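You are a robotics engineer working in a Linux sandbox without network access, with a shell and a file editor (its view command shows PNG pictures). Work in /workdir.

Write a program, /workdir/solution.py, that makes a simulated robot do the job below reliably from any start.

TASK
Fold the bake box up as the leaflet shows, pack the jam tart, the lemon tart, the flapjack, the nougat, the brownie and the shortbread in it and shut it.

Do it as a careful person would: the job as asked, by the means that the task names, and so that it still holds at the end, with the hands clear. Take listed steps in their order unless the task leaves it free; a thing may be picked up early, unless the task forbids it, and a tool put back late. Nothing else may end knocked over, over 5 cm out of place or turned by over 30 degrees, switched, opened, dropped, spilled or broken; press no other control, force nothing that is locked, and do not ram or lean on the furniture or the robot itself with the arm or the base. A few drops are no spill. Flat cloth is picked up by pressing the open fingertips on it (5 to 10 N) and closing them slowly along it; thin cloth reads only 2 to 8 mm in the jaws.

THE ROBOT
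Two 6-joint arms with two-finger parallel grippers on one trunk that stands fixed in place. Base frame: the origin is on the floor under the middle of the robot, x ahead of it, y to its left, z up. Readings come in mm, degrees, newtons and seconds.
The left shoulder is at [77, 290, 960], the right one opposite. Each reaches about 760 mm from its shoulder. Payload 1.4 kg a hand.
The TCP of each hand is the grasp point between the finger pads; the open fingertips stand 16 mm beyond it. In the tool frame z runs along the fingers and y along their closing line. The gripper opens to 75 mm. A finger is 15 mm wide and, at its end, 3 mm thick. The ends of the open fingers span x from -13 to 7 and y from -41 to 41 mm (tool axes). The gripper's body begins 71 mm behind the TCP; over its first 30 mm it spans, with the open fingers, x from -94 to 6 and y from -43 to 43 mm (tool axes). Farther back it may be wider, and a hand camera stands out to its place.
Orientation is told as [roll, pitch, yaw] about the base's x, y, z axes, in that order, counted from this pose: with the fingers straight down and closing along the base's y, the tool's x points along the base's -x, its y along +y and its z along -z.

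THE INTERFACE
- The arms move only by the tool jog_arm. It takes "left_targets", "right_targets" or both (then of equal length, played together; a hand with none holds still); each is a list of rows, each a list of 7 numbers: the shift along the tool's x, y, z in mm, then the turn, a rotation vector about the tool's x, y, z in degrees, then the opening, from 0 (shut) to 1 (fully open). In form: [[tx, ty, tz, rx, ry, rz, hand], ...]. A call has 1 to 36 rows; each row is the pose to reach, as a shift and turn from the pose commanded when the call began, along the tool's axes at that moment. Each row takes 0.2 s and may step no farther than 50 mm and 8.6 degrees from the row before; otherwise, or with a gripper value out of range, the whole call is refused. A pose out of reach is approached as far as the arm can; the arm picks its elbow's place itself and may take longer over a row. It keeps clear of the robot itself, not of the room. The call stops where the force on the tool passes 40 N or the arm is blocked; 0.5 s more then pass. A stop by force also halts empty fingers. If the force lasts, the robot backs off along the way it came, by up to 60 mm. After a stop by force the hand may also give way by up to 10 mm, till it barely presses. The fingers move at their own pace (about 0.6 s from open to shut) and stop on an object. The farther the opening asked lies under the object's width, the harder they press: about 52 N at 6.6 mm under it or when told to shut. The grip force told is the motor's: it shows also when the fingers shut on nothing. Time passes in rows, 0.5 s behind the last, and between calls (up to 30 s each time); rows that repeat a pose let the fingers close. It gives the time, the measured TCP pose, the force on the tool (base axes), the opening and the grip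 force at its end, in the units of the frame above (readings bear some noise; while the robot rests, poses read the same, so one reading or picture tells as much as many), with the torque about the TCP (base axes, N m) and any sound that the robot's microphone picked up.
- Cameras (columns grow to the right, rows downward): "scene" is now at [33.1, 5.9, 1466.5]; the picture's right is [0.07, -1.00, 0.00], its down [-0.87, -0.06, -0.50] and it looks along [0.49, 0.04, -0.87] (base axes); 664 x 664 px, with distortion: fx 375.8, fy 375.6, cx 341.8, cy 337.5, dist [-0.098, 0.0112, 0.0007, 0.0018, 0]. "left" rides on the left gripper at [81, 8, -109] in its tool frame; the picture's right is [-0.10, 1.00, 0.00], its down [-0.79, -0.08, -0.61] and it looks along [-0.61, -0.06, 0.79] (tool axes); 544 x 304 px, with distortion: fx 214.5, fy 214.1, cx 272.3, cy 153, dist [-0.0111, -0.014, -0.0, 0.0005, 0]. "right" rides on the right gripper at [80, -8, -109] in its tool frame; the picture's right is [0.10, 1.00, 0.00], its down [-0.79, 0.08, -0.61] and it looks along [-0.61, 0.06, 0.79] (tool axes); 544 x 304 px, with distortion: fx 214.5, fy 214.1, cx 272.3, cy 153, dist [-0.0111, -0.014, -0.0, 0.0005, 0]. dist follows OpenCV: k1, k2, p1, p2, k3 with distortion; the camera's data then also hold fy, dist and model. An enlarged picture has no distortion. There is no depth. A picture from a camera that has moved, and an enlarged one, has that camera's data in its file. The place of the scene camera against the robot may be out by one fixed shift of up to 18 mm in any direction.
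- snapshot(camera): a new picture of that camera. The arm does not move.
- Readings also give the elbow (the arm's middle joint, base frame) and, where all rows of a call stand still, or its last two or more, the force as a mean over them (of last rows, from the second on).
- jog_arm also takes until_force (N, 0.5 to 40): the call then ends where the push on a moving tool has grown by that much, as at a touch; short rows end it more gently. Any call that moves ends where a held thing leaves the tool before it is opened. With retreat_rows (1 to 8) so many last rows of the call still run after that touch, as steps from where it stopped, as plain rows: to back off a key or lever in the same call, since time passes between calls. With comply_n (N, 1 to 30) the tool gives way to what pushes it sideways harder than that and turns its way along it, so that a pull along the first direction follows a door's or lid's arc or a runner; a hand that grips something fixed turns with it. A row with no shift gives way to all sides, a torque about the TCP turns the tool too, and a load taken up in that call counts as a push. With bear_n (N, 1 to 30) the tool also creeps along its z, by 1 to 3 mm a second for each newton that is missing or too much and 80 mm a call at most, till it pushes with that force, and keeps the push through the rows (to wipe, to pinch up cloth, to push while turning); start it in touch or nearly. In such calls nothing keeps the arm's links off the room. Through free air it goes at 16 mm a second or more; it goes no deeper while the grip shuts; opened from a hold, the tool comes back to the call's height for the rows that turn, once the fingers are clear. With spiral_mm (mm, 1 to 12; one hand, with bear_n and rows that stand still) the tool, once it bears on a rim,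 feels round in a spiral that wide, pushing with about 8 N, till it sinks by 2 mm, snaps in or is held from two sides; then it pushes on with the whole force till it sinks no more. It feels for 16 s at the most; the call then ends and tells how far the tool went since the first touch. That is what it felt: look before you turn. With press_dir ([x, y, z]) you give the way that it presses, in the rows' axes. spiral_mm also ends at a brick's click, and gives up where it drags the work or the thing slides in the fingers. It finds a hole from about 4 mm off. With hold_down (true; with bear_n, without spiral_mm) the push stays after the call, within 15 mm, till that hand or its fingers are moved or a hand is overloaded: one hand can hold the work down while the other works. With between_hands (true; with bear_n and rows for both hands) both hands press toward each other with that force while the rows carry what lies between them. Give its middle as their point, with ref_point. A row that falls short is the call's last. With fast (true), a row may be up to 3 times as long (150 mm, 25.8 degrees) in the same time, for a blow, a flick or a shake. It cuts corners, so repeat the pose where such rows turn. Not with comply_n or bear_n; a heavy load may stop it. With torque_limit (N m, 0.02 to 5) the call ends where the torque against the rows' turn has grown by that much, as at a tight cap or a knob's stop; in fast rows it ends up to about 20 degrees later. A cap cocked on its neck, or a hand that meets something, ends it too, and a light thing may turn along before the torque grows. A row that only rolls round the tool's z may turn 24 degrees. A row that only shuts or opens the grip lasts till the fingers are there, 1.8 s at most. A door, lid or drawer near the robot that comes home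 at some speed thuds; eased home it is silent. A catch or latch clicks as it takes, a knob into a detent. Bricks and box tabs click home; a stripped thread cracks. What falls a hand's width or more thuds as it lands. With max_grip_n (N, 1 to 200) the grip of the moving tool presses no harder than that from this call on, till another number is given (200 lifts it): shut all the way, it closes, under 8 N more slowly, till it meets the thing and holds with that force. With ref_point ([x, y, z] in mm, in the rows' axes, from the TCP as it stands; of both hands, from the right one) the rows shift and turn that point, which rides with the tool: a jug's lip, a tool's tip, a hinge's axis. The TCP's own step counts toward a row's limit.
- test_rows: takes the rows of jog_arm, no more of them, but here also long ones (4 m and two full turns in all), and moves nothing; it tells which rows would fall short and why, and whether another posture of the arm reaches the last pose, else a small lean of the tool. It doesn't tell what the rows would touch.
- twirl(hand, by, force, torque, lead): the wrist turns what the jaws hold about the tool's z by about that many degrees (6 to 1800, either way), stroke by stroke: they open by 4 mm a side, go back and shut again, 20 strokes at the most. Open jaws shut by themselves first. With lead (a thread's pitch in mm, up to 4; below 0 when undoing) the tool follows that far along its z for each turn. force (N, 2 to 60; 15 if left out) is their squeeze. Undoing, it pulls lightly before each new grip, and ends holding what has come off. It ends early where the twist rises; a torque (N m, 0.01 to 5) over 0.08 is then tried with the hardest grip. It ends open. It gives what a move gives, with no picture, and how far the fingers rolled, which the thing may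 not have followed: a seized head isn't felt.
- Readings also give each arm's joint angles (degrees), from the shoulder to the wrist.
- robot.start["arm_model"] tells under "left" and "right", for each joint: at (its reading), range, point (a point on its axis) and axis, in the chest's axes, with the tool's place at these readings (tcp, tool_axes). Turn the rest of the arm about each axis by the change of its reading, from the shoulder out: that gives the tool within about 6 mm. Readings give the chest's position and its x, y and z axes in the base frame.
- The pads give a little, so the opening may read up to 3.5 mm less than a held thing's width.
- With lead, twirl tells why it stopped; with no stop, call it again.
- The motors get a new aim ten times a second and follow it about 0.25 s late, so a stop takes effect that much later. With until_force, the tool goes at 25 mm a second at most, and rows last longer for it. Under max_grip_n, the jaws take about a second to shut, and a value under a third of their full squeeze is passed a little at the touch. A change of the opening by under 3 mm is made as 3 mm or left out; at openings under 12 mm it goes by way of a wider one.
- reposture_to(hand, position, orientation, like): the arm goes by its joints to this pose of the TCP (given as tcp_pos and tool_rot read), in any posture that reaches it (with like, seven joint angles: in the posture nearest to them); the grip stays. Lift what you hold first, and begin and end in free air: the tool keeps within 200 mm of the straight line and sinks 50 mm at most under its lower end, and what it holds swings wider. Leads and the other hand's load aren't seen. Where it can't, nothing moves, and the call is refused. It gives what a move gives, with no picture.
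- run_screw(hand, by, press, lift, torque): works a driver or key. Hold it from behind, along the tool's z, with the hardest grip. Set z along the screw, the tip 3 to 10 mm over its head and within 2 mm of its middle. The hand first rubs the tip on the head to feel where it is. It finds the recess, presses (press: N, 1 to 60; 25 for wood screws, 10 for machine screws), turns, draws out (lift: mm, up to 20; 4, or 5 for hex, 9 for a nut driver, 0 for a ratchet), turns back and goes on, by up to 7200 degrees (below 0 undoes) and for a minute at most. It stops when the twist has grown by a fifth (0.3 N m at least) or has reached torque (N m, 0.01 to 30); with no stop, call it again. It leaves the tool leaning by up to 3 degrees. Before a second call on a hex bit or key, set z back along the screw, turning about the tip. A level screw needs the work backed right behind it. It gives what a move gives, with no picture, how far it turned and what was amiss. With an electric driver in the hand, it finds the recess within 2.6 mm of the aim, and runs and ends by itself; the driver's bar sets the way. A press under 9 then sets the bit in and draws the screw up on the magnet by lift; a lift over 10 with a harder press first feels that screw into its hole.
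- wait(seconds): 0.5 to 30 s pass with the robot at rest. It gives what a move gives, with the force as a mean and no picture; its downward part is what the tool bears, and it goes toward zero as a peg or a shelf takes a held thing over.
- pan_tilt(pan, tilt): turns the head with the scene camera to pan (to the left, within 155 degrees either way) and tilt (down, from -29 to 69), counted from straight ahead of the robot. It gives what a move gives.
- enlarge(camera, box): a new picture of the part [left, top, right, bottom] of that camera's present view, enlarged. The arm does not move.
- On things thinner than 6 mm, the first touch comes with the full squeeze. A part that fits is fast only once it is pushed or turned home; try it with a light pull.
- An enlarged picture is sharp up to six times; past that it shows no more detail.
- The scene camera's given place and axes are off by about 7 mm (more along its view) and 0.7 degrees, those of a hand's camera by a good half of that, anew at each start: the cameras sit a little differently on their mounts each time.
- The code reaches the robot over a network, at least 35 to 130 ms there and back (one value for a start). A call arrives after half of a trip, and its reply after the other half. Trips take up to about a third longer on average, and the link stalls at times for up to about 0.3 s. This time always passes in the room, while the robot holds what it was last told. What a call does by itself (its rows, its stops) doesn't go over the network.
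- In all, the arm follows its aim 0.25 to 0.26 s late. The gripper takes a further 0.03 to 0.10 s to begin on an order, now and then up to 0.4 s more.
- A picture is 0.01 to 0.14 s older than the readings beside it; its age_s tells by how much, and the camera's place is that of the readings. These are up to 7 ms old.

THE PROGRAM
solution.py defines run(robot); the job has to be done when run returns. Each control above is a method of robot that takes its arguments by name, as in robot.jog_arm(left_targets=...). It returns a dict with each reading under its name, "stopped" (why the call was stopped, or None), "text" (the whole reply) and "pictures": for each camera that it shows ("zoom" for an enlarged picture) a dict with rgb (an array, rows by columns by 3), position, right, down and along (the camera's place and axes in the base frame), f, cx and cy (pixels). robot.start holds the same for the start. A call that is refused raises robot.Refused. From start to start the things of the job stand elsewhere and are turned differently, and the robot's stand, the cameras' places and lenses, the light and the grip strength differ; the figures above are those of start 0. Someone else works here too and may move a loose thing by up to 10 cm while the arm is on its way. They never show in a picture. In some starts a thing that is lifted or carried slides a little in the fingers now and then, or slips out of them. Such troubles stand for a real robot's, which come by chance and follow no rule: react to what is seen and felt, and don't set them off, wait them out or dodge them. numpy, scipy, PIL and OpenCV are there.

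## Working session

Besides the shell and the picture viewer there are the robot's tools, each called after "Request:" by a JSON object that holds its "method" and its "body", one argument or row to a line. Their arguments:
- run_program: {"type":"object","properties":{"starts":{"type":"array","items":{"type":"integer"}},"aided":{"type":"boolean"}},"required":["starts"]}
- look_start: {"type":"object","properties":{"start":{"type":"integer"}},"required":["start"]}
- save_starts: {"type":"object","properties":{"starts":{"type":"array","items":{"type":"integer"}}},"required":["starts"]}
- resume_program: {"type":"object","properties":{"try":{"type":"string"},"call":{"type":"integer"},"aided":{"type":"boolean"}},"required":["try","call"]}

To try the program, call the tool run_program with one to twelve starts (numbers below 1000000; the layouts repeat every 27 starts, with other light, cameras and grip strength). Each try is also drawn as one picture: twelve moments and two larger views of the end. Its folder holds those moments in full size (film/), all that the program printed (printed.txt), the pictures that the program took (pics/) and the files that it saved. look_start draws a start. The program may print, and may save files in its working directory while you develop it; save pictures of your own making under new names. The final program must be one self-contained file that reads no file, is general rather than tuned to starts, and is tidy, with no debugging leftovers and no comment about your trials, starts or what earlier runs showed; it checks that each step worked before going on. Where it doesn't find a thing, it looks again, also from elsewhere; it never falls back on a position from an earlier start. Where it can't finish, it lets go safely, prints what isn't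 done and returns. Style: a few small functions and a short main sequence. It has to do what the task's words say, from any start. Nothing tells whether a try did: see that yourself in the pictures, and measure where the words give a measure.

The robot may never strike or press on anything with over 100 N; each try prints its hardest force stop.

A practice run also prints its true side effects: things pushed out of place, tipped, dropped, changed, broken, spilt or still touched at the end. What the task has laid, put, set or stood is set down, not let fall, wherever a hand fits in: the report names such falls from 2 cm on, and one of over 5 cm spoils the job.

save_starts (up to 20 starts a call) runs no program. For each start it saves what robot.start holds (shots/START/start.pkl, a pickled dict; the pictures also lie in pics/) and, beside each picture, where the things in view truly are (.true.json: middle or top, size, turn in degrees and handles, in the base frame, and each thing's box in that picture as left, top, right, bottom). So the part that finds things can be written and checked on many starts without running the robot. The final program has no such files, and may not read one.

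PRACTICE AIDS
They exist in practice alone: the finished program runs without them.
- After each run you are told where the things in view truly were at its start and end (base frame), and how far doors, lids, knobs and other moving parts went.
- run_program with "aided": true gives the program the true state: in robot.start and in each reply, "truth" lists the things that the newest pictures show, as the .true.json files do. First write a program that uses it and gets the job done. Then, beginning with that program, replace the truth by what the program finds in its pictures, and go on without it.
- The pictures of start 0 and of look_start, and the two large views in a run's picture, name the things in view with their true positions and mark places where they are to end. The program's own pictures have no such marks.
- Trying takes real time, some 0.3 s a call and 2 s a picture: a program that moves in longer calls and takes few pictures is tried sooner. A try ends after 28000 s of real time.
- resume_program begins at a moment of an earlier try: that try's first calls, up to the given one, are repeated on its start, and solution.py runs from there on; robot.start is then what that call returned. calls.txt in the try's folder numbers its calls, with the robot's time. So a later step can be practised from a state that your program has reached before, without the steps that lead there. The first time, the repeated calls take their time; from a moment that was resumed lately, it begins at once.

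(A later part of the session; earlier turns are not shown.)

```bash
cd /workdir && cat src/a_arm.py src/b_box.py src/d_plan.py
```

```text
import contextlib
import copy
import itertools
import math
import re
from typing import NamedTuple

import cv2
import numpy as np
from scipy.ndimage import gaussian_filter, map_coordinates
from scipy.optimize import least_squares
from scipy.spatial import ConvexHull
from scipy.spatial.distance import cdist
from scipy.spatial.transform import Rotation

# Lengths are in mm, angles in degrees, forces in newtons.
HANDS = ('left', 'right')
SHOULDER = {'left': np.array([60, 300, 960.0]), 'right': np.array([60, -300, 960.0])}
LIMITS = np.array([[-140, -88, 24, -88, -88, -118], [140, 118, 175, 88, 88, 118]])
STIFFNESS = np.array([80, 80, 80, 10, 10, 10]) * 1000.0
LEVERS = np.array([400, 400, 350, 220, 170, 60])
FRICTION = np.array([0.17, 0.45, 0.4, 0.3, 0.27, 0.25])
DOWN = np.diag([-1.0, 1.0, -1.0])
X, Y, UP = np.eye(3)
TIP = np.array([-2, 0, 15.5])
TABLE, CARD = 740.0, 2.8


class Trouble(Exception):
    """A step cannot go on."""


def other(hand):
    return HANDS[hand == 'left']


def unit(v):
    return v / np.linalg.norm(v, axis=-1, keepdims=True)


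def turn(axis, angle):
    """The rotation matrices about an axis, for one angle or an array of them."""
    x, y, z = axis
    K = np.array([[0, -z, y], [z, 0, -x], [-y, x, 0]]) / np.sqrt(x * x + y * y + z * z)
    a = np.radians(angle)[..., None, None]
    return np.eye(3) + np.sin(a) * K + (1 - np.cos(a)) * (K @ K)


def spun(vector):
    return Rotation.from_rotvec(vector, degrees=True).as_matrix()


def spin_of(R):
    return Rotation.from_matrix(R).as_rotvec(degrees=True)


def polar(a, b, angle):
    return a * np.cos(np.radians(angle)) + b * np.sin(np.radians(angle))


def aim(azimuth, tilt, roll):
    """The fingers point down, lean by tilt toward azimuth, and are rolled about themselves."""
    return turn(UP, azimuth) @ turn(-Y, tilt) @ turn(UP, roll) @ DOWN


def chain(hand, q):
    """The joints' places and axes, the TCP and the tool's axes at these joint angles."""
    p, R, points, axes = SHOULDER[hand], np.eye(3), [], []
    for axis, angle, link in zip((UP, Y, Y, Y, UP, X), q - [0, 0, 90, 0, 0, 0],
                                 ((20, 0, 0), (0, 0, 264), (245, 0, 60), (74, 0, 0), (0, 0, 0), (166.3, 0, -44))):
        points.append(p)
        axes.append(R @ axis)
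        R = R @ turn(axis, angle)
        p = p + R @ link
    return np.array(points), np.array(axes), p, R @ turn(Y, 90)


def forward(hand, q):
    return chain(hand, q)[2:]


def inverse(hand, p, R):
    """The joint angles of tool poses, and how many degrees each pose keeps from the nearest limit."""
    w = p - 166.3 * R[..., 2] - 44 * R[..., 0] - SHOULDER[hand]
    azimuth = np.degrees(np.arctan2(w[..., 1], w[..., 0]))
    R = turn(UP, -azimuth) @ R
    yaw = np.degrees(np.arcsin(np.clip(R[..., 1, 2], -1, 1)))
    pitch = np.arctan2(-R[..., 0, 2], -R[..., 2, 2]) + np.pi / 2
    r, h = np.hypot(w[..., 0], w[..., 1]) - 20 - 74 * np.cos(pitch), w[..., 2] + 74 * np.sin(pitch)
    d, a, b = np.minimum(np.hypot(r, h), 514.1), 264.0, 252.2
    shoulder = 90 - np.degrees(np.arctan2(h, r) + np.arccos(np.clip((a * a + d * d - b * b) / (2 * a * d), -1, 1)))
    elbow = 193.76 - np.degrees(np.arccos(np.clip((a * a + b * b - d * d) / (2 * a * b), -1, 1)))
    pitch = np.degrees(pitch)
    M = np.swapaxes(turn(Y, pitch) @ turn(UP, yaw) @ turn(Y, 90), -1, -2) @ R
    roll = np.degrees(np.arctan2(M[..., 1, 0], M[..., 0, 0]))
    q = np.stack([azimuth, shoulder, elbow, pitch - shoulder - elbow + 90, yaw, roll], -1)
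    return q, np.minimum(np.minimum(q - LIMITS[0], LIMITS[1] - q).min(-1), a + b - np.hypot(r, h))


class Pose:
    """A hand's true pose and opening, with the force that it is to exert at a point."""

    def __init__(self, point, R, gap, force=(0, 0, 0), tool_point=TIP):
        self.point, self.R, self.gap, self.force = np.array(point, float), R, gap, np.array(force, float)
        self.p, self.extra = self.point - R @ tool_point, np.zeros(6)

    def shifted(self, by, gap=None):
        return Pose(self.p + self.R @ TIP + by, self.R, self.gap if gap is None else gap)

    def finger(self, sign):
        return self.p + self.R @ (TIP + sign * self.gap / 2 * Y)

    def hull(self):
        """Points all over the hand and its camera."""
        return (HAND + self.gap / 2 * np.outer(FINGER_SIDE, Y)) @ self.R.T + self.p


def hand_shape():
    """Points on the shut hand in the tool's axes, and the way each goes as it opens."""
    points = []
    for z, x0, thick in ((15.5, -8, 3.5), (5, -15, 5), (-5, -22, 7), (-17, -31, 10), (-30, -42, 14), (-42, -52, 19), (-55, -68, 25)):
        points += [(x, s * y, z, s) for x in np.linspace(x0, 5, 2 - x0 // 20) for s in (-1, 1) for y in (0, thick)]
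    points += [(x, y, z, 0) for x in np.linspace(-94, 6, 5) for y in np.linspace(-55, 55, 5) for z in (-72, -100)]
    points += [(-44 + 32 * np.cos(a), 32 * np.sin(a), z, 0) for a in np.arange(6) * np.pi / 3 for z in (-130, -160, -190)]
    points += [(88 + x, y, -118 + z, 0) for x in (-17, 17) for y in (-22, 22) for z in (-17, 17)]
    points += [(x, 0, -149 + 0.3 * x, 0) for x in (10, 40)]
    return np.array(points)[:, :3], np.array(points)[:, 3]


HAND, FINGER_SIDE = hand_shape()
CORNERS = np.array([*itertools.product((-94, 6), (-55, 55), (-72, -100)), *itertools.product([105], (-22, 22), (-101, -135)), TIP])


def arm_balls(hand, poses):
    """Balls (x, y, z, radius) that cover the arm and its hand in these poses."""
    balls = []
    for pose in poses:
        joints = chain(hand, inverse(hand, pose.p, pose.R)[0])[0]
        line = np.vstack([np.linspace(joints[1], joints[2], 5), np.linspace(joints[2], joints[3], 6), joints[4]])
        balls += [np.c_[line, np.full(len(line), 60)], np.c_[pose.hull(), np.full(len(HAND), 3)]]
    return np.vstack(balls)


def arm_parts(hand, pose):
    """Groups of points whose outlines cover the arm in a picture."""
    hull, joints = pose.hull(), chain(hand, inverse(hand, pose.p, pose.R)[0])[0]
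    ball = 62 * np.vstack([np.eye(3), -np.eye(3), unit(np.array(list(itertools.product((-1, 1), repeat=3))))])
    links = [np.vstack([a + ball, b + ball]) for a, b in zip(joints[1:4], joints[2:5])]
    return [hull[FINGER_SIDE == 1], hull[FINGER_SIDE == -1], hull[(FINGER_SIDE == 0) & (HAND[:, 0] < 8)], hull[HAND[:, 0] > 8]] + links


def clearance(a, b):
    return (cdist(a[:, :3], b[:, :3]) - a[:, 3:] - b[:, 3]).min()


def leeway(hand, p, R):
    """How far tool poses keep from the joints' limits and from the board that the arms stand on."""
    x, z = (R[..., k, :] @ CORNERS.T + p[..., k, None] for k in (0, 2))
    return np.minimum(inverse(hand, p, R)[1], 0.8 * np.maximum(x - 182, z - 888).min(-1))


def reach(hand, poses):
    return leeway(hand, np.array([x.p for x in poses]), np.array([x.R for x in poses])).min()


def in_steps(stations, step):
    """The rows (place, axes, opening) that lead from the first station through the others, slowly near the table."""
    rows = []
    for (p0, R0, g0), (p1, R1, g1) in zip(stations, stations[1:]):
        spin, most = spin_of(R0.T @ R1), min(step, 14 if min(p0[2], p1[2]) < TABLE + 70 else 45)
        n = int(max(np.linalg.norm(p1 - p0) / most, np.linalg.norm(spin) / min(8, step))) + 1
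        rows += [(p0 + t * (p1 - p0), R0 @ spun(t * spin), g0 + t * (g1 - g0)) for t in np.arange(1, n + 1) / n]
    return rows


class Arms:
    """Moves the hands by true poses: it allows for the joints' zero errors and for their give under load."""

    def __init__(self, robot):
        self.robot, self.reply = robot, robot.start
        self.zero = {h: np.zeros(6) for h in HANDS}
        self.laden, self.clicks = False, 0
        self.lose_track()

    def lose_track(self):
        """At the start and after a stop, only the readings tell what the arms were last told."""
        self.told = {h: (*self.read(h), self.gap(h)) for h in HANDS}
        self.trail = {h: self.joints(h) - self.zero[h] for h in HANDS}
        self.unsure = set(HANDS)

    def read(self, hand):
        R = Rotation.from_euler('xyz', self.reply[hand + '_tool_rot'], degrees=True).as_matrix() @ DOWN
        return np.array(self.reply[hand + '_tcp_pos'], float), R

    def gap(self, hand):
        return self.reply[hand + '_finger_gap']

    def joints(self, hand):
        return inverse(hand, *self.read(hand))[0] + self.zero[hand]

    def pose(self, hand):
        p, R = forward(hand, self.joints(hand))
        return Pose(p + R @ TIP, R, self.gap(hand))

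    def command(self, hand, pose):
        q = inverse(hand, pose.p, pose.R)[0]
        points, axes = chain(hand, q)[:2]
        give = np.degrees(np.cross(axes, pose.point - points) @ pose.force / STIFFNESS)
        q = q - self.zero[hand]
        self.trail[hand] = np.clip(self.trail[hand], q - FRICTION, q + FRICTION)
        return (*forward(hand, np.clip(2 * q - self.trail[hand] + give + pose.extra, *0.985 * LIMITS)), pose.gap)

    def move(self, hand, way, step=30.0, **options):
        """Goes through these poses, by at most step mm in a row. A slip of card or a row that falls short does not end it."""
        rows = [self.command(hand, pose) for pose in way]
        while rows:
            rows = in_steps([self.told[hand]] + rows, step)
            count, (p0, R0, _) = math.ceil(len(rows) / math.ceil(len(rows) / 36)), self.told[hand]
            targets = [[*map(float, R0.T @ (p - p0)), *map(float, spin_of(R0.T @ R)), float(np.clip(g / 75, 0, 1))] for p, R, g in rows[:count]]
            self.reply = self.robot.jog_arm(**{hand + '_targets': targets}, **options)
            self.told[hand], stop, short = rows[count - 1], self.reply['stopped'], self.reply['text'].partition('out of reach')[2]
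            self.clicks += self.reply['text'].count('click')
            if stop or short:
                self.lose_track()
                note('STOP ' + (stop or short[30:].split(chr(10))[0])[:90], hand)
                slipped = 'left the tool' in (stop or '')
                if stop and (self.laden or not slipped):
                    self.laden &= not slipped
                    raise Trouble(f'the {hand} arm was stopped: {stop}')
                count = int(re.search(r'row (\d+)', f'{stop or short} row {count}')[1])
                self.anchor(hand)
            rows = rows[count:]

    def follow(self, hand, way, most=8.0, extra=np.zeros(6), tries=1, **options):
        """Goes pose by pose, and makes up for what the soft joints lag with up to so much more force."""
        for pose in way:
            for _ in range(tries):
                pose.extra = extra
                self.move(hand, [pose], 14, **options)
                extra = extra + 0.8 * (inverse(hand, pose.p, pose.R)[0] - self.joints(hand))
                extra = extra / max(1, np.abs(np.radians(extra) * STIFFNESS / LEVERS).max() / most)
                if np.linalg.norm(self.pose(hand).p - pose.p) < 7:
                    break
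        return extra

    def way_to(self, hand, goal, height):
        """The poses that lead up, across by the joints, and down to the goal."""
        def raised(pose, most=np.inf):
            high = pose.shifted(np.clip(TABLE + height - pose.point[2], 0, most) * UP)
            home = unit((SHOULDER[hand] - high.p) * [1, 1, 0])
            for _ in range(15):
                if inverse(hand, high.p, high.R)[0][2] < LIMITS[0, 2] + 3:
                    high = high.shifted(8 * home)
            return high
        here = self.pose(hand).shifted(0 * UP, self.told[hand][2])
        start, end = (inverse(hand, pose.p, pose.R)[0] for pose in (raised(here), raised(goal)))
        across = [forward(hand, q) for q in np.linspace(start, end, int(np.abs(start - end).max() / 7) + 2)]
        return [raised(here, 60), raised(here)] + [raised(Pose(p + R @ TIP, R, goal.gap)) for p, R in across[1:]] + [raised(goal, 60), goal]

    def travel(self, hand, goal, height=130):
        """Goes to the goal over the top of things, and slowly where it is low."""
        way, idle = self.way_to(hand, goal, height), arm_balls(other(hand), [self.pose(other(hand))])
        room = [clearance(arm_balls(hand, [pose]), idle) for pose in way]
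        if min(room) < min(12, room[0] - 3):
            raise Trouble(f'the other arm is in the way of the {hand} one')
        self.move(hand, way, 45)

    def park(self, *hands):
        for hand in hands:
            if np.linalg.norm(self.pose(hand).p - PARKED[hand].p) > 30:
                self.travel(hand, PARKED[hand])
            if hand in self.unsure:
                self.anchor(hand)

    def anchor(self, hand):
        """Rows count from the pose last commanded, which only an absolute move makes known."""
        p, R = self.told[hand][:2]
        self.reply = self.robot.reposture_to(hand=hand, position=p.tolist(), like=list(self.reply[hand + '_joint angles']),
                                             orientation=Rotation.from_matrix(R @ DOWN).as_euler('xyz', degrees=True).tolist())
        self.unsure.discard(hand)

    def wait(self, seconds):
        self.reply = self.robot.wait(seconds=seconds)


# From here the hands' cameras overlook the box, and the arms hide nothing from the head.
PARKED = {'left': Pose([254, 495, 995], aim(-25, 31, 8), 75), 'right': Pose([310, -350, 1075], aim(25, 34, 5), 75)}

def mirrored(points):
    return points + [(-u, v) for u, v in points[::-1]]


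def die_line():
    """The panels of the flat blank (u to its right, v toward its lid): parent, point on the crease, way out, outline."""
    panels = {
        'base': (None, (0, 0), (0, 0), mirrored([(91.5, -76.5), (91.5, 76.5)])),
        'front wall': ('base', (0, -76.5), (0, -1), mirrored([(91.5, -123.7), (91.5, -76.5)])),
        'wall top': ('front wall', (0, -123.7), (0, -1), mirrored([(87.5, -130.4), (87.5, -123.7)])),
        'inner wall': ('wall top', (0, -130.4), (0, -1),
                       mirrored([(32, -174.3), (35, -177.5), (64, -177.5), (67, -174.3), (85, -174.3), (87.5, -130.4)])),
        'back wall': ('base', (0, 76.5), (0, 1), mirrored([(91.5, 76.5), (91.5, 123.7)])),
        'lid': ('back wall', (0, 123.7), (0, 1), mirrored([(88, 123.7), (88, 267)])),
        'lid flap': ('lid', (0, 267), (0, 1), mirrored([(81, 267), (72, 305)]))}
    for side, s in (('left', -1), ('right', 1)):
        for name, parent, at, out, outline in (
                ('side', 'base', (91.5, 0), (1, 0), [(91.5, -73.3), (138.7, -73.3), (138.7, 73.3), (91.5, 73.3)]),
                ('front ear', side + ' side', (115.7, -73.3), (0, -1),
                 [(94.5, -132), (126, -132), (137, -111), (137, -73.3), (94.5, -73.3)]),
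                ('back ear', side + ' side', (115.7, 73.3), (0, 1),
                 [(94.5, 73.3), (137, 73.3), (137, 107), (127, 126.5), (94.5, 126.5)]),
                ('lid wing', 'lid', (88, 207), (1, 0),
                 [(88, 128), (95, 130), (103, 135), (115, 151), (126, 172), (126, 245), (88, 260)])):
            panels[side + ' ' + name] = (parent, (s * at[0], at[1]), (s * out[0], out[1]), [(s * u, v) for u, v in outline[::s]])
    return {name: (parent, np.array([*at, 0.0]), np.array([*out, 0.0]), np.array(outline, float))
            for name, (parent, at, out, outline) in panels.items()}


PANELS = die_line()
SIDES, EARS, WINGS = ([name for name in PANELS if name.endswith(kind)] for kind in ('side', 'ear', 'wing'))


class Box:
    """The blank's place (x, y, yaw) on the table and the angle of each crease."""

    def __init__(self, place, angles=None):
        self.place = np.array(place, float)
        self.angles = {name: 0.0 for name in PANELS} | (angles or {})
        self.frames = {'base': (turn(UP, self.place[2]), np.array([*self.place[:2], TABLE + CARD / 2]))}

    def but(self, angles=None, place=None):
        return Box(self.place if place is None else place, self.angles | (angles or {}))

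    def frame(self, name):
        if name not in self.frames:
            parent, at, out, _ = PANELS[name]
            (R, t), fold = self.frame(parent), turn((out[1], -out[0], 0), self.angles[name])
            self.frames[name] = R @ fold, t + R @ (at - fold @ at)
        return self.frames[name]

    def at(self, u, v, height=0.0):
        """The point so high over the table at these coordinates of the base."""
        R, t = self.frame('base')
        return t + R @ [u, v, height - CARD / 2]

    def crease(self, name):
        """A crease's middle, the way its flap points when unfolded, and the way it folds."""
        parent, at, out, _ = PANELS[name]
        R, t = self.frame(parent)
        return t + R @ at, R @ out, R[:, 2]

    def bend(self, name):
        """A flap's angle; the two creases of the wall top count as one."""
        return self.angles[name] + (self.angles['inner wall'] if name == 'wall top' else 0)

    def loose(self):
        """The creases that do not keep their angle exactly: the folded ones, and the ears on a folded side."""
        folded = {name for name in PANELS if abs(self.bend(name)) > 4}
        return [name for name in PANELS if name in folded or PANELS[name][0] in folded & {*SIDES, 'wall top'}]

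    def balls(self, without=()):
        """Small balls along all edges that stand up from the table."""
        points = [[0, 0, 0]]
        for name in PANELS.keys() - set(without):
            R, t = self.frame(name)
            points += [p for p in rim(name, 10) @ R.T + t if p[2] > TABLE + 10]
        return np.c_[points, np.full(len(points), 1.5)]

    def height(self):
        return self.footprint()[:, 2].max() - TABLE

    def footprint(self, names=PANELS):
        """Points along the panels' edges."""
        return np.vstack([rim(name, 40) @ self.frame(name)[0].T + self.frame(name)[1] for name in names])


def rim(name, step):
    corners = np.c_[PANELS[name][3], np.zeros(len(PANELS[name][3]))]
    return np.vstack([np.linspace(a, b, 1 + int(np.linalg.norm(a - b) / step), endpoint=False)
                      for a, b in zip(corners, np.roll(corners, 1, 0))])


def family(name):
    """A panel and all that hangs on it."""
    return [name] + [n for child in PANELS if PANELS[child][0] == name for n in family(child)]


class Jaws:
    """Poses of a hand that closes across a crease. Tilt raises the outer finger; lean and along suit the arm's reach."""

    def __init__(self, box, name, sign, lean, along):
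        crease, self.out, _ = box.crease(name)
        self.sign, self.across = sign, np.cross(self.out, UP)
        self.foot = np.array([*crease[:2], TABLE]) + along * self.across
        self.level = turn(self.out, lean) @ np.column_stack([-sign * self.across, sign * self.out, -UP])
        self.sideways = self.across * (self.level[:, 2] @ self.across) / self.level[2, 2]

    def __call__(self, inward, height, tilt, gap, push=(0, 0), finger=-1, squeeze=0.0, share=0.0):
        """The inner (-1) or outer (1) fingertip lies so far inward of the crease and so high, and pushes (inward, down)."""
        pose = Pose(self.foot - inward * self.out + height * (UP + self.sideways), turn(self.across, tilt) @ self.level,
                    gap - squeeze, -push[0] * self.out - push[1] * UP, TIP + finger * self.sign * gap / 2 * Y)
        pose.point = pose.point - finger * share * gap * self.out
        return pose


def jaw_styles(alongs, leans=(-20, -10, 0, 10, 20)):
    return {(sign, lean, along): 0.4 * abs(lean) + 0.04 * abs(along) for sign in (1, -1) for lean in leans for along in alongs}


def room_round(pose, balls):
    """How far the hand keeps from these balls, and its body from what may lie on the table."""
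    hull = pose.hull()
    return min(clearance(np.c_[hull, np.full(len(hull), -1.5)], balls), hull[FINGER_SIDE == 0, 2].min() - TABLE - 22)


BULK = np.array([[-44, 0, -166, 60], [-44, 0, -86, 62], [88, 0, -118, 28], [-15, 0, -15, 35]])


class Work:
    """A hand's piece of work: its key poses in each style, the styles' costs, and the other hand's work that helps with it."""

    def __init__(self, box, keys, styles, touched, helper=None, hands=HANDS, berth=10):
        home = box.but(place=(0, 0, 0))
        walls, ways = home.balls(touched), [keys(home, *style) for style in styles]
        room = np.array([min(room_round(pose, walls) for pose in way) for way in ways])
        self.keys, self.styles, self.helper, self.hands = keys, list(styles), helper, hands
        self.costs = np.array(list(styles.values())) + 2 * np.maximum(0, berth - room)
        self.p, self.R = np.array([[x.p for x in way] for way in ways]), np.array([[x.R for x in way] for way in ways])
        self.bulk = np.array([[[*(x.p + x.R @ ball[:3]), ball[3]] for x in way for ball in BULK] for way in ways])
        if helper:
            self.apart = np.array([[clearance(mine, theirs) for theirs in helper.bulk] for mine in self.bulk])

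    def scores(self, hand, places):
        """How well the hand can work in each style with the box at each of the places, leaving room for the other hand."""
        Z = turn(UP, places[:, 2])[:, None, None]
        p = (Z @ self.p[..., None])[..., 0] + places[:, None, None] * [1, 1, 0]
        scores = np.minimum(leeway(hand, p, Z @ self.R).min(-1), 25) - self.costs
        if self.helper:
            pairs = np.minimum(self.helper.scores(other(hand), places)[:, None], (self.apart - 15) / 1.5 - self.helper.costs)
            scores = np.minimum(scores, pairs.max(2) + 4) + 0.01 * scores
        return scores


def pin_pose(box, spot, yaw, tilt):
    """Both fingertips press the box down at the spot (u, v)."""
    return Pose(box.at(*spot, CARD), aim(box.place[2] + yaw, tilt, 0), 70, -23 * UP)


def pin_work(box, spots):
    """The ways to pin the box at one of the spots, each of which has its cost."""
    styles = {(spot, yaw, tilt): cost + 0.12 * abs(tilt) for spot, cost in spots.items() for yaw in range(0, 360, 30)
              for tilt in (0, 15, 30, 42, -20) if abs(spot[0]) + 35 * abs(np.sin(np.radians(yaw))) < 80}
    return Work(box, lambda *style: [pin_pose(*style)], styles, (), berth=16)


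def best_plan(work, box, hand, scores):
    """The plan (score, hand, style, the other hand's style) for the best of the styles, with the arms clear of each other."""
    style, helper = work.styles[scores.argmax()], work.helper
    if not helper:
        return scores.max(), hand, style, None
    keys, helps, best = work.keys(box, *style), helper.scores(other(hand), box.place[None])[0], (-99, None)
    busy = arm_balls(hand, keys + [keys[1].shifted(90 * UP)])
    helps = np.minimum(helps, work.apart[scores.argmax()] / 1.5 - helper.costs)
    for i in np.argsort(-helps):
        if helps[i] <= max(best[0], -8):
            break
        room = clearance(arm_balls(other(hand), helper.keys(box, *helper.styles[i])), busy)
        best = max(best, (min(helps[i], room - 33 - helper.costs[i]), helper.styles[i]), key=lambda b: b[0])
    return min(scores.max(), best[0] + 4), hand, style, best[1]


def plan_here(work, box):
    return max((best_plan(work, box, hand, work.scores(hand, box.place[None])[0]) for hand in work.hands), key=lambda p: p[0])


def grip_work(box, sides):
    """The ways to take one of these side walls between the fingers."""
    def keys(box, side, sign, lean):
        astride = Jaws(box, side, sign, lean, 0)(-2 - 0.35 * (90 - box.angles[side]), 22, 0, 38, finger=0)
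        return [astride, astride.shifted(0 * UP, 0)]
    styles = {(side, sign, lean): 0.15 * abs(lean) for side in sides for sign in (1, -1) for lean in (-30, -15, 0, 15, 30)}
    return Work(box, keys, styles, [name for side in sides for name in family(side)])


def push_work(box):
    """The ways to push the flat blank straight at its centre of weight, with both fingertips on the table against an edge."""
    def keys(box, heading, roll, tilt):
        yaw = box.place[2] + heading
        ahead, R = polar(X, Y, yaw), aim(yaw, tilt, roll)
        corner = max(([-8, 0, 15.5], [5, 0, 15.5]), key=lambda point: R @ point @ (0.2 * ahead - UP))
        spot = box.at(*{0: (-138, 55), 90: (0, -175), 180: (138, 55), 270: (0, 305)}[heading])
        return [Pose(spot - away * ahead, R, 70, force * ahead - 5 * UP, np.array(corner)) for away, force in ((18, 0), (0, 2))]
    styles = {(heading, roll, tilt): 0.1 * abs(tilt) for heading in range(0, 360, 90) for roll in (0, 180) for tilt in range(-36, 37, 12)}
    return Work(box, keys, styles, (), berth=0)


def slide_work(box):
    """The box is slid by a side wall, or pushed while none stands."""
    sides = [side for side in SIDES if box.angles[side] > 70]
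    return grip_work(box, sides) if sides else push_work(box)


def room_at(box, table, places):
    """Above 0 at the places where the box lies on the table, clear of all else."""
    points = box.but(place=(0, 0, 0)).footprint()
    spots = (points @ turn(UP, -places[:, 2]))[..., :2] + places[:, None, :2]
    return table.free(spots, 15 if box.height() > 40 else 60, np.interp(points[:, 2] - TABLE, [3, 50], [23, -15])).min(1)


def slides(box, table):
    """The places that one or two straight slides lead to, cheapest first: (cost, place, (shift, hand, style) of the first slide)."""
    size, step, grips = np.array([17, 21, 37]), np.array([20, 20, 10]), slide_work(box)
    start = np.clip(np.rint((box.place - [250, 10, box.place[2] - 180]) / step), 0, size - 1)
    cells = np.array(list(np.ndindex(*size)))
    places = box.place + (cells - start) * step
    room = room_at(box, table, places)
    holds = np.full((len(places), 2, len(grips.styles)), -99, 'f4')
    for part in np.array_split(np.nonzero(room > min(0, room_at(box, table, box.place[None])[0] - 4))[0], 20):
        holds[part] = np.stack([grips.scores(hand, places[part]) for hand in HANDS], 1)
    ends = np.nonzero((room > 0) & (holds.max((1, 2)) > 3))[0]

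    def from_cell(cell):
        line = np.rint(np.linspace(cell, cells[ends], 9)).astype(int)
        worst = holds.reshape(*size, -1)[tuple(np.moveaxis(line, -1, 0))].min(0)
        shift = (cells[ends] - cell) * step
        if grips.styles[0][0] not in SIDES:
            aheads = np.array([polar(X, Y, box.place[2] + heading) for heading, _, _ in grips.styles * 2])
            worst[np.linalg.norm(np.cross(shift[:, None] * [1, 1, 9], aheads), axis=2) > 0.2 * shift @ aheads.T] = -99
        cost = 1 + 0.012 * np.hypot(*shift[:, :2].T) + 0.02 * np.abs(shift[:, 2]) + np.maximum(0, 14 - worst.max(1))
        return np.where(worst.max(1) > 3, cost, np.inf), worst.argmax(1)
    direct, grip = from_cell(start)
    costs, first = direct.copy(), np.arange(len(ends))
    for hub in np.random.default_rng(0).permutation(np.nonzero(direct < 12)[0])[:2400 // holds[0].size]:
        total = direct[hub] + from_cell(cells[ends[hub]])[0]
        first[total < costs], costs = hub, np.minimum(costs, total)
    costs += 0.015 * np.hypot(*(places[ends, :2] - [380, 160]).T) + 0.03 * np.abs((places[ends, 2] + 195) % 360 - 180)
    hand, style = np.divmod(grip[first], len(grips.styles))
    return [(costs[i], places[ends[i]], (places[ends[first[i]]] - box.place, HANDS[hand[i]], grips.styles[style[i]]))
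            for i in np.argsort(costs) if costs[i] < np.inf]


def plan_move(work, box, table):
    """The work's score at the best place that the box can be slid to, and the first slide on the way there."""
    options, tried, best = slides(box, table), [], (-999, -999, None)
    for batch in (options[i:i + 200] for i in range(0, len(options), 200)):
        costs, places = (np.array([option[k] for option in batch]) for k in (0, 1))
        if 25 - work.costs.min() - costs[0] < best[0] + 2:
            break
        for hand in work.hands:
            scores = work.scores(hand, places)
            hopes = scores.max(1) - costs
            for i in np.argsort(-hopes):
                if hopes[i] > max(best[0] + 1, -25) and not any(hand == h and np.abs(places[i] - p).sum() < 35 for h, p in tried):
                    tried.append((hand, places[i]))
                    score = best_plan(work, box.but(place=places[i]), hand, scores[i])[0]
                    best = max(best, (score - costs[i], score, batch[i][2]), key=lambda b: b[0])
    return best[1:]
```

```bash
cd /workdir && pkill -f dry.py; cat my/dry.py; cat src/e_fold.py
```

```text
import os; os.environ['OMP_NUM_THREADS']=os.environ['OPENBLAS_NUM_THREADS']='1'
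from t8 import *
import core,sys
from multiprocessing import Pool
cv2.setNumThreads(1)
import dev
def table(s):
    f='/workdir/my/tab%d.pkl'%s
    if not os.path.exists(f):
        v=start(s); v.blank_out(BOARD); T=layout(s); b=Box((*T['bake box']['centre'][:2],T['bake box']['yaw'])); M=TableMap(v,b); g=M.grid
        P=np.array([T[n]['centre'] for n in FOOD]); c=P.mean(0); ax=np.linalg.svd((P-c)[:,:2])[2]; q=(g-c)[...,:2]@ax.T
        col=v.colours(g); wood=(col[...,0]>150)&(col[...,0]>col[...,2]*1.2)&np.isfinite(v.sample(v.project(g)))
        rows=np.nonzero(opened(wood,9)[:,60:300].sum(1)>25)[0]; front=g[rows.min(),0,0]
        far=max(b.footprint()[:,0].max()+35,640)
        M.top=depth_in((g[...,0]>front)&(g[...,1]>-480)&(g[...,1]<720)); M.things=depth_in((np.abs(q)<[120,85]).all(-1)|((g[...,0]>far)&(g[...,1]>-50)&(g[...,1]<400)))
        M.front=front; pickle.dump(M,open(f,'wb'))
    return pickle.load(open(f,'rb'))
def one(s):
    log=[]; core.note=lambda t,h=None: log.append(t); core.keep=core.zoom=lambda *a:0
    T=layout(s)
    class Rb:
        class Refused(Exception): pass
    class FA(Arms):
        def __init__(a):
            a.P=dict(PARKED); a.zero={h:np.zeros(6) for h in HANDS}; a.usual_zero=dict(a.zero); a.unsure=set(); a.laden=False; a.told={h:(0,0,75) for h in HANDS}; a.t=0; a.trail=dict(a.zero)
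            a.reply={h+'_force':0 for h in HANDS}; a.low=99; a.room=999; a.fake=None
        def read(a,h): return a.P[h].p,a.P[h].R
        def pose(a,h): return a.P[h].shifted(0*UP)
        def gap(a,h): return a.fake or a.P[h].gap
        def wait(a,t): a.t+=t
        def move(a,h,way,step=30,**k):
            a.t+=.6+.2*len(in_steps([(x.p,x.R,x.gap) for x in [a.P[h]]+way],step))
            w=min(way,key=lambda x:reach(h,[x]))
            if reach(h,[w])<a.low:
                q,m=inverse(h,w.p,w.R); a.why=('board' if m>reach(h,[w])+1e-6 else 'j%d=%.0f'%((k:=np.minimum(q-LIMITS[0],LIMITS[1]-q).argmin()),q[k]))+'z%.0f'%(w.p[2]-TABLE)+h[0]+'g%.0f'%w.gap
            a.low=min(a.low,reach(h,way)); idle=arm_balls(other(h),[a.P[other(h)]]); a.room=min(a.room,clearance(arm_balls(h,way[::3]),idle))
            a.clicks+=2*(way[-1].gap==40 and way[-1].force[2]<-15)
            a.P[h]=way[-1]; a.told[h]=(0,0,way[-1].gap)
    job=Job.__new__(Job); job.robot=Rb; job.arms=A=FA(); job.held=None; job.table=table(s); job.box=Box((*T['bake box']['centre'][:2],T['bake box']['yaw']))
    job.food={n:np.array([*T[n]['centre'][:2],TRAY,T[n]['yaw']]) for n in FOOD}; inb=set()
    cnt={}; A.clicks=0
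    def survey():
        job.clear(*HANDS)
        if job.creases_at_work==('wall top','inner wall'): job.box=job.box.but({'inner wall':20}); return
        for n in job.creases_at_work[:1]:
            if n=='front wall' and job.box.angles[n]>80: return
            pass
            cnt[n]=cnt.get(n,0)+1
            if cnt[n]==2 or n in EARS or n=='front wall' and cnt[n]==1: job.box=job.box.but({n:{'wall top':50,'front wall':50,'lid flap':58,'back wall':90}.get(n,87)})
    job.survey=survey; job.look_at_food=job.check_box=lambda *a:UP; job.packed={}
    def ff(n=None):
        job.clear(*HANDS)
        for m in inb: job.food[m]=np.r_[job.box.at(*FOOD[m].slot),0]
        return job.food if n else {}
    job.find_food=ff
    row=[]; t0=time.time(); slides=0
    for step,*d in steps(job):
        if step is get_ready: continue
        log.clear(); A.low=99; A.room=999; A.fake={lock_front:9,pack:30,raise_front:2.5,square_side:2.5,raise_back:2.5}.get(step)
        sl=Job.slide
        def slide(*a):
            f,A.fake=A.fake,None; sl(job,*a); A.fake=f
        job.slide=slide
        tag=''.join(w[0] for w in d[0].split()).upper() if d else step.__name__
        try: step(job,*d); err=''
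        except Trouble as e: err=' !!'+str(e)
        if step is pack: inb.add(d[0])
        n=sum('->' in l for l in log); slides+=n; pl=[l for l in log if l.startswith('plan') and '->' not in l]; sc=float(pl[-1].split()[1]) if pl else -99
        if VERB: print(tag,[l for l in log if l.startswith('p')],job.box.place,'low %.0f room %.0f'%(A.low,A.room),err)
        if sc<8 or A.low<-5 or A.room<10 or err: row.append('%s%s(%.0f%s%s)%s'%(tag,'>'*n,sc,' l%.0f %s'%(A.low,A.why) if A.low<-5 else '',' r%.0f'%A.room if A.room<10 else '',err))
        if err: row.append(str(job.box.place)); break
    return '%d f%d %ds cpu%d sl%d %s'%(s,job.table.front,A.t,time.time()-t0,slides,' '.join(row))
S=[int(a) for a in sys.argv[1:]] or range(27); VERB=len(S)==1
if __name__=='__main__':
    for r in (map(one,S) if VERB else Pool(2).imap(one,S)): print(r,flush=True)


PRESS = 25
FLAPS = {'left side': 47.2, 'right side': 47.2, 'wall top': 50.6, 'left lid wing': 38, 'right lid wing': 38, 'lid flap': 38}


def flap_work(box, name, failed=()):
    def keys(box, *style):
        jaws = Jaws(box, name, *style)
        return [jaws(20, CARD, -3, 75), jaws(30, CARD, 38, 25)]
    styles = jaw_styles((-30, 0, 30) if name in SIDES else (-16, 0, 16))
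    return Work(box, keys, {style: cost + 4 * failed.count(style) for style, cost in styles.items()}, family(name))


def nip_stroke(arms, hand, jaws, depth, length, rest, top):
    """One fingertip pins the card down while the other nips the flap's edge, and the hand tilts to lift it."""
    span, height = polar(X, Y, rest)[:2] * length
    arms.move(hand, [jaws(depth, CARD, -2.5, span + depth, (0, PRESS), squeeze=13, share=0.3)] * 5, max_grip_n=12)
    if arms.gap(hand) < span + depth - 11:
        return
    inside = arms.gap(hand) - span

    def chord(tilt):
        run, rise = polar(X, Y, tilt)[:2] * inside
        return run + np.sqrt(max(length ** 2 - (rise + height) ** 2, 400))
    steps = [(-2.5, 0.2), (-2.5, 0.1), (-2, 0), (-1, 0), (0, 0), (1, 0), (2.5, 0)] if rest < 8 else [(-1, 0.1), (1, 0)]
    steps += [(tilt, 0) for tilt in np.r_[np.arange(4, top, 3.5), [top] * 12]]
    arms.move(hand, [jaws(depth, CARD, tilt, chord(tilt), (0, PRESS), squeeze=8, share=share) for tilt, share in steps])
    note('  stroke %.1f/%.1f chord %.1f' % (inside, depth, chord(top)), hand)
    arms.move(hand, [jaws(depth, CARD, top / 2, min(75, chord(top) + 10), (0, 14)), jaws(depth, CARD, 0, 75, (0, 7))], 12)


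def overfold(arms, hand, jaws, depth, length):
    """Shuts the jaws on a raised flap, folds it far past upright and presses it down, as the card springs back by almost half."""
    arms.move(hand, [jaws(depth, CARD, 0, gap, (0, 20)) for gap in np.r_[np.arange(72, depth + 4, -4), [depth + 4] * 2]], max_grip_n=10)
    if arms.gap(hand) > depth + 9:
        arms.move(hand, [jaws(depth, CARD, 0, 75, (0, 7))], 12)
        return False
    way = [jaws(depth, CARD, tilt, (depth * np.sin(np.radians(angle)) + 2) / np.cos(np.radians(angle - 90 - tilt)), (0, 22), share=0.3)
           for angle, tilt in [(88 + tilt, tilt) for tilt in range(4, 37, 4)] + [(angle, 36) for angle in range(128, 149, 4)]]
    radius = 0.62 * depth
    press = [jaws(*(radius * polar(-X, Y, angle) + 3 * Y)[:2], tilt, way[-1].gap, (0, load), finger=1)
             for angle, tilt, load in ((144, 28, 17), (149, 15, 34), (141, 33, 5))]
    firm = bool(radius > 0.6 * length)
    arms.move(hand, way, max_grip_n=20)
    note('  tilted', hand)
    arms.move(hand, press[:2] if firm else way[-1:], max_grip_n=20)
    arms.wait(5 if firm else 1)
    note('  over %.1f %s' % (way[-1].gap, arms.reply[hand + '_force']), hand)
    arms.move(hand, press[2:] * firm + [jaws(depth, CARD, 30, depth + 8, (0, 6)), jaws(depth, CARD, 15, 72, (0, 4)), jaws(depth, 8, 0, 75)], 14)
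    return True


def land(job, hand, jaws, depth, gap=75):
    """Sets the inner fingertip down on the card, with the outer one beyond the flap's edge."""
    job.hover(hand, jaws(depth, 40, -2.5, gap))
    job.arms.move(hand, [jaws(depth, height, -2.5, gap) for height in (40, 22, 9, 4, -1, -1)]
                  + [jaws(depth, CARD, -2.5, gap, (0, 22), share=0.3)] * 2, 12)


def fold_flap(job, name, wanted):
    """Folds a flap with one hand until it rests at the wanted angle."""
    length, locked, presses, failed = FLAPS[name], 36 if wanted > 60 else 90, 0, []
    for _ in range(12):
        if job.box.bend(name) >= wanted - 2 * max(0, presses - 2):
            return
        hand, style = job.stage(flap_work(job.box, name, failed), name)
        rest, jaws = job.box.bend(name), Jaws(job.box, name, *style)
        depth = min(68 - length * np.cos(np.radians(rest)), 30 if rest < locked or name == 'wall top' else 1.27 * length)
        land(job, hand, jaws, depth)
        if rest < locked:
            nip_stroke(job.arms, hand, jaws, depth, length, rest, 26 if rest < 8 else 36)
            job.suppose(name, rest + 15)
        elif overfold(job.arms, hand, jaws, depth, length):
            job.suppose(name, 80)
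            presses += 1
        else:
            locked = min(rest + 4, 55)
        job.survey()
        failed += [style] * bool(job.box.bend(name) < rest + 3)
    raise Trouble(f'the {name} does not stay up')


def ear_pose(box, name, angle, face, spin, toward, tilt):
    """The rear one of two fingers astride an ear touches it at this angle. The fingers' straight edge, which turns along
    by the share spin, and their lean are told as angles of the ear."""
    def heading(a):
        return np.degrees(np.arctan2(*polar(out, inward, a)[1::-1]))
    crease, out, inward = box.crease(name)
    along = np.cross(out, inward)
    crease = crease + along * (TABLE + 14 - crease[2]) / along[2]
    edge = face + spin * np.clip(angle, 0, 70)
    R = aim(heading(toward), tilt, heading(edge) + 180 - heading(toward))
    rear = np.sign(R[:, 1] @ polar(out, inward, edge + (90 if face > 45 else -90)))
    finger = (HAND[FINGER_SIDE == rear] - TIP) @ R.T
    ray, push = polar(out, inward, angle), polar(out, inward, angle + 90)
    push = unit(push * [1, 1, 0])
    low, high = (np.max(finger[finger[:, 2] < height] @ push) for height in (8, 40))
    tip = crease + 42 * ray - (high + CARD / 2) * push
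    pose = Pose([*tip[:2], TABLE + 13 + 34 * max(0, rear * R[2, 1])], R, 34, push * np.clip(angle / 100, 0, 1.3), TIP + 17 * rear * Y)
    pose.overhang, pose.clear = high - low, pose.shifted(-19 * push)
    return pose


def ear_work(box, name):
    """Pushed high up, an ear tips its side over and jams on the floor, so the fingertip has to lead."""
    def keys(box, *style):
        return [ear_pose(box, name, min(box.angles[name], 0), *style).clear, ear_pose(box, name, 70, *style), ear_pose(box, name, 148, *style)]
    turns = [(180, 0), (180, 0.6), (150, 0), (120, 0), (90, 0.5), (0, 1), (20, 1)]
    walls, leans = box.balls(), [(0, 0)] + list(itertools.product(range(0, 360, 30), (12, 24, 36)))
    styles = {style: 0.2 * ear_pose(box, name, 148, *style).overhang + 0.15 * style[3] + 2 * style[1]
              for style in (a + b for a in turns for b in leans)
              if max(ear_pose(box, name, angle, *style).overhang for angle in (5, 30, 55)) < 2 and room_round(keys(box, *style)[0].shifted(25 * UP), walls) > 7}
    pins = {(u, v): abs(v) / 90 for v in (0, 100, -115, 160, 215) for u in (-40, 40)}
    return Work(box, keys, styles, [name], pin_work(box, pins))


def fold_ear(job, name):
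    """Sweeps an ear round until it rests square to its side."""
    for peak in (152, 160, 166):
        if job.box.angles[name] > 76:
            return
        hand, style = job.stage(ear_work(job.box, name), name)
        way = [ear_pose(job.box, name, angle, *style) for angle in np.linspace(job.box.angles[name], peak, 14)]
        job.hover(hand, way[0].clear)
        job.arms.move(hand, [way[0].clear, way[0].clear] + way[:-1], 14)
        job.arms.follow(hand, way[-2:] + [copy.copy(way[-1])], 2)
        job.arms.wait(6)
        note('  swept')
        back = [ear_pose(job.box, name, angle, *style).shifted(0 * UP) for angle in np.linspace(peak, 65, 7)]
        job.arms.move(hand, back + [back[-1].shifted(55 * UP)], 14)
        job.suppose(name, 70)
        job.survey()
    job.expect(name, 74)


def scoop_pose(jaws, gap):
    """The outer fingertip slides in under the raised inner wall, so that the jaws shut right at the front wall's end."""
    return jaws(-47.2 - 0.78 * gap, 0, -0.2 * gap, gap, (0, 7), finger=1)


def carry_pose(jaws, wall, gap, force=0):
    """The upright jaws hold the wall top, and the front wall stands at this angle."""
    tip = CARD * Y + 47.2 * polar(-X, Y, wall)
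    return jaws(*tip[:2], 0, gap, force * polar(-Y, X, wall)[:2], finger=0)


def carry_work(box):
    """The pin is near the crease, or the base would come up with the wall."""
    def keys(box, *style):
        jaws = Jaws(box, 'front wall', *style)
        return [scoop_pose(jaws, 70)] + [carry_pose(jaws, wall, 8) for wall in (0, 85)]
    pins = pin_work(box, {(u, v): (v + 25) / 10 for v in (-25, -5, 15) for u in (0, -35, 35)})
    return Work(box, keys, jaw_styles((-50, -20, 0, 20, 50), range(-30, 31, 10)), family('front wall') + EARS[::2], pins)


def raise_front(job):
    """Pinches the wall top upright, which breaks its crease, and carries the front wall up by it."""
    arms = job.arms
    hand, style = job.stage(carry_work(job.box), 'front wall', 'wall top')
    jaws = Jaws(job.box, 'front wall', *style)
    way = [scoop_pose(jaws, gap) for gap in [70, *range(70, 9, -4), 0, 0, 0, 0]]
    job.hover(hand, way[0])
    arms.move(hand, [way[0].shifted(height * UP) for height in (30, 4)] + way, 12, max_grip_n=60)
    arms.wait(3)
    note('  pinched', hand)
    if not 1 < arms.gap(hand) < 6:
        raise Trouble('the wall top is not in the fingers')
    arms.follow(hand, [carry_pose(jaws, wall, 0, min(4, wall / 4)) for wall in [*np.linspace(8, 88, 10), 88]], 4)
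    arms.wait(3)
    note('  carried', hand)
    back = [carry_pose(jaws, wall, gap, force) for wall, gap, force in ((80, 0, 3), (68, 0, 1.5), (55, 0, 0), (50, 44, 0), (50, 44, 0))]
    arms.move(hand, back + [back[-1].shifted(60 * UP + 15 * jaws.out)], 12)
    job.suppose('front wall', 40)
    job.suppose('wall top', 32)
    job.survey()
    job.expect('front wall', 28)


def roll_pose(jaws, wall, fold, force=(0, 0), play=7):
    """The inner fingertip is on the inner wall, which is folded so far from the front wall. The outer one has this play."""
    links = (47.2, wall), (6.7, wall + min(fold, 95)), (26, wall + fold), (CARD / 2, wall + fold - 90)
    tip = CARD / 2 * Y + sum(length * polar(-X, Y, angle) for length, angle in links)
    chord = tip - 26 * polar(-X, Y, wall) + (CARD / 2 + play) * X
    return jaws(*tip[:2], -min(np.degrees(np.arctan2(chord[1], chord[0])), 50), np.linalg.norm(chord), force)


def roll_way(box, jaws):
    """The front wall is stood up first. Only then is the inner wall rolled down, or it would push the ears away."""
    rest, fold = box.angles['front wall'], min(box.bend('wall top'), 120)
    way = [roll_pose(jaws, rest - 10, fold - 12)]
    for wall, bend, force in np.linspace((rest, fold, 0), (88, max(fold, 50), 4), 6):
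        way.append(roll_pose(jaws, wall, bend, force * polar(-Y, X, wall + 30)[:2]))
    for bend in np.linspace(bend, 142, 10)[1:]:
        way.append(roll_pose(jaws, 90, bend, (np.interp(bend, [100, 142], [3.5, -2]), np.interp(bend, [50, 80, 110], [2, 5, 12]))))
    return way


def roll_work(box):
    def keys(box, *style):
        jaws = Jaws(box, 'front wall', *style)
        return [*roll_way(box, jaws)[::5], jaws(8, 20, 3, 10)]
    pins = {(u, v): abs(v - 100) / 40 for v in (100, 45, 160) for u in (0, -40, 40)}
    return Work(box, keys, jaw_styles((-16, 0, 16)), family('front wall') + EARS[::2], pin_work(box, pins))


def roll_front(job):
    """Rolls the inner wall down over the ears, squeezes its tabs along the floor and drags them down into their slots."""
    arms = job.arms
    hand, style = job.stage(roll_work(job.box), 'front wall', 'wall top')
    jaws = Jaws(job.box, 'front wall', *style)
    way = roll_way(job.box, jaws)
    job.hover(hand, way[0].shifted(10 * UP + 15 * jaws.out))
    arms.follow(hand, way, 8, tries=3)
    note('  rolled', hand)
    way = [roll_pose(jaws, 90, fold, (1, force), play) for fold, force, play in np.linspace((142, 13, 3), (160, 5, -1), 8)]
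    for _ in range(3):
        way += [jaws(-CARD / 2, 26, tilt, 9.5, (1, 2), finger=1, squeeze=8) for tilt in (4, 0, -4, -8, -11, -11, -11, -8, -5, -2, 0, 0)]
        arms.move(hand, way, max_grip_n=60)
        note('  squeezed %.1f' % (arms.pose(hand).point[2] - TABLE), hand)
        way, height, down = [], arms.pose(hand).point[2] - TABLE, 7.3 < arms.gap(hand) < 11
        drag = [jaws(-CARD / 2, height - 4, tilt, 9.5, (1, 14), finger=1, squeeze=8) for tilt in (0, 3, 6, 9)]
        drag = drag[:1] + [pose for pose in drag if reach(hand, [pose]) > -3]
        arms.move(hand, drag + drag[-1:] * 3, max_grip_n=16)
        note('  dragged %.1f' % (arms.pose(hand).point[2] - TABLE), hand)
        if arms.clicks >= 2:
            break
    loose = jaws(3.2, 24, 0, 30 if down else 72, finger=0)
    arms.move(hand, [loose] * 4 + [loose.shifted(55 * UP)], 12)
    note('  loose', hand)
    if not down:
        raise Trouble('the inner wall does not go down')
    job.box = job.box.but(dict.fromkeys(family('front wall'), 90))


def press_tabs(job):
    """Presses on the wall top with both fingertips, harder and harder, until the tabs click into their slots."""
    def keys(box, yaw, tilt, inward=5.5, force=0):
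        return [Pose(box.at(0, inward - 76.5, 50), aim(box.place[2] + yaw, tilt, 0), 40, -force * UP)]
    arms, styles = job.arms, {(yaw, tilt): 0.6 * abs(tilt) for yaw in (90, 270) for tilt in range(-15, 16, 5)}
    job.survey()
    hand, style = job.stage(Work(job.box, keys, styles, PANELS), 'front wall', 'wall top')
    job.hover(hand, *keys(job.box, *style))
    for inward in (5.5, 9.5, 1.5):
        top, = keys(job.box, *style, inward)
        arms.follow(hand, [top.shifted(14 * UP), top.shifted(7 * UP)], 2)
        for force in (2, 9, 16, 23, 29):
            arms.move(hand, keys(job.box, *style, inward, force) * 3, 10)
            note('  press %s %s' % (force, np.round((arms.pose(hand).point - top.point) @ job.box.frame('base')[0], 1)))
            if arms.clicks >= 2 or arms.pose(hand).point[2] < TABLE + 40:
                break
        arms.move(hand, [top, top.shifted(20 * UP)], 10)
        if arms.clicks >= 2:
            return
    raise Trouble('the tabs do not click home')


def lock_front(job):
    """Locks the front wall round the ears, and with them the sides."""
    for part in (roll_front, press_tabs):
        if job.arms.clicks < 2:
            part(job)
    job.locked, job.creases_at_work = family('front wall') + SIDES + EARS[::2], ()
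    job.box = job.box.but(dict.fromkeys(job.locked, 90))
    job.survey()


def square_side(job, name):
    """Pinches a side wall upright: where it leans out, its ear stands too high for the inner wall to pass."""
    hand, style = job.stage(grip_work(job.box, [name]), name)
    jaws = Jaws(job.box, *style, 0)
    way = [jaws(-5, 72, 0, 38, finger=0), jaws(-2, 22, 0, 38, finger=0)] + [jaws(1.5, 22, 4, 0, finger=0)] * 12
    job.hover(hand, way[1])
    job.arms.move(hand, way, 14, max_grip_n=12)
    note('  squared', hand)
    if not 1.2 < job.arms.gap(hand) < 6:
        raise Trouble(f'the {name} is not in the fingers')
    job.arms.move(hand, [jaws(1, 22, 2, 10, finger=0), way[1], way[1], way[0]], 14)
    job.survey()
```

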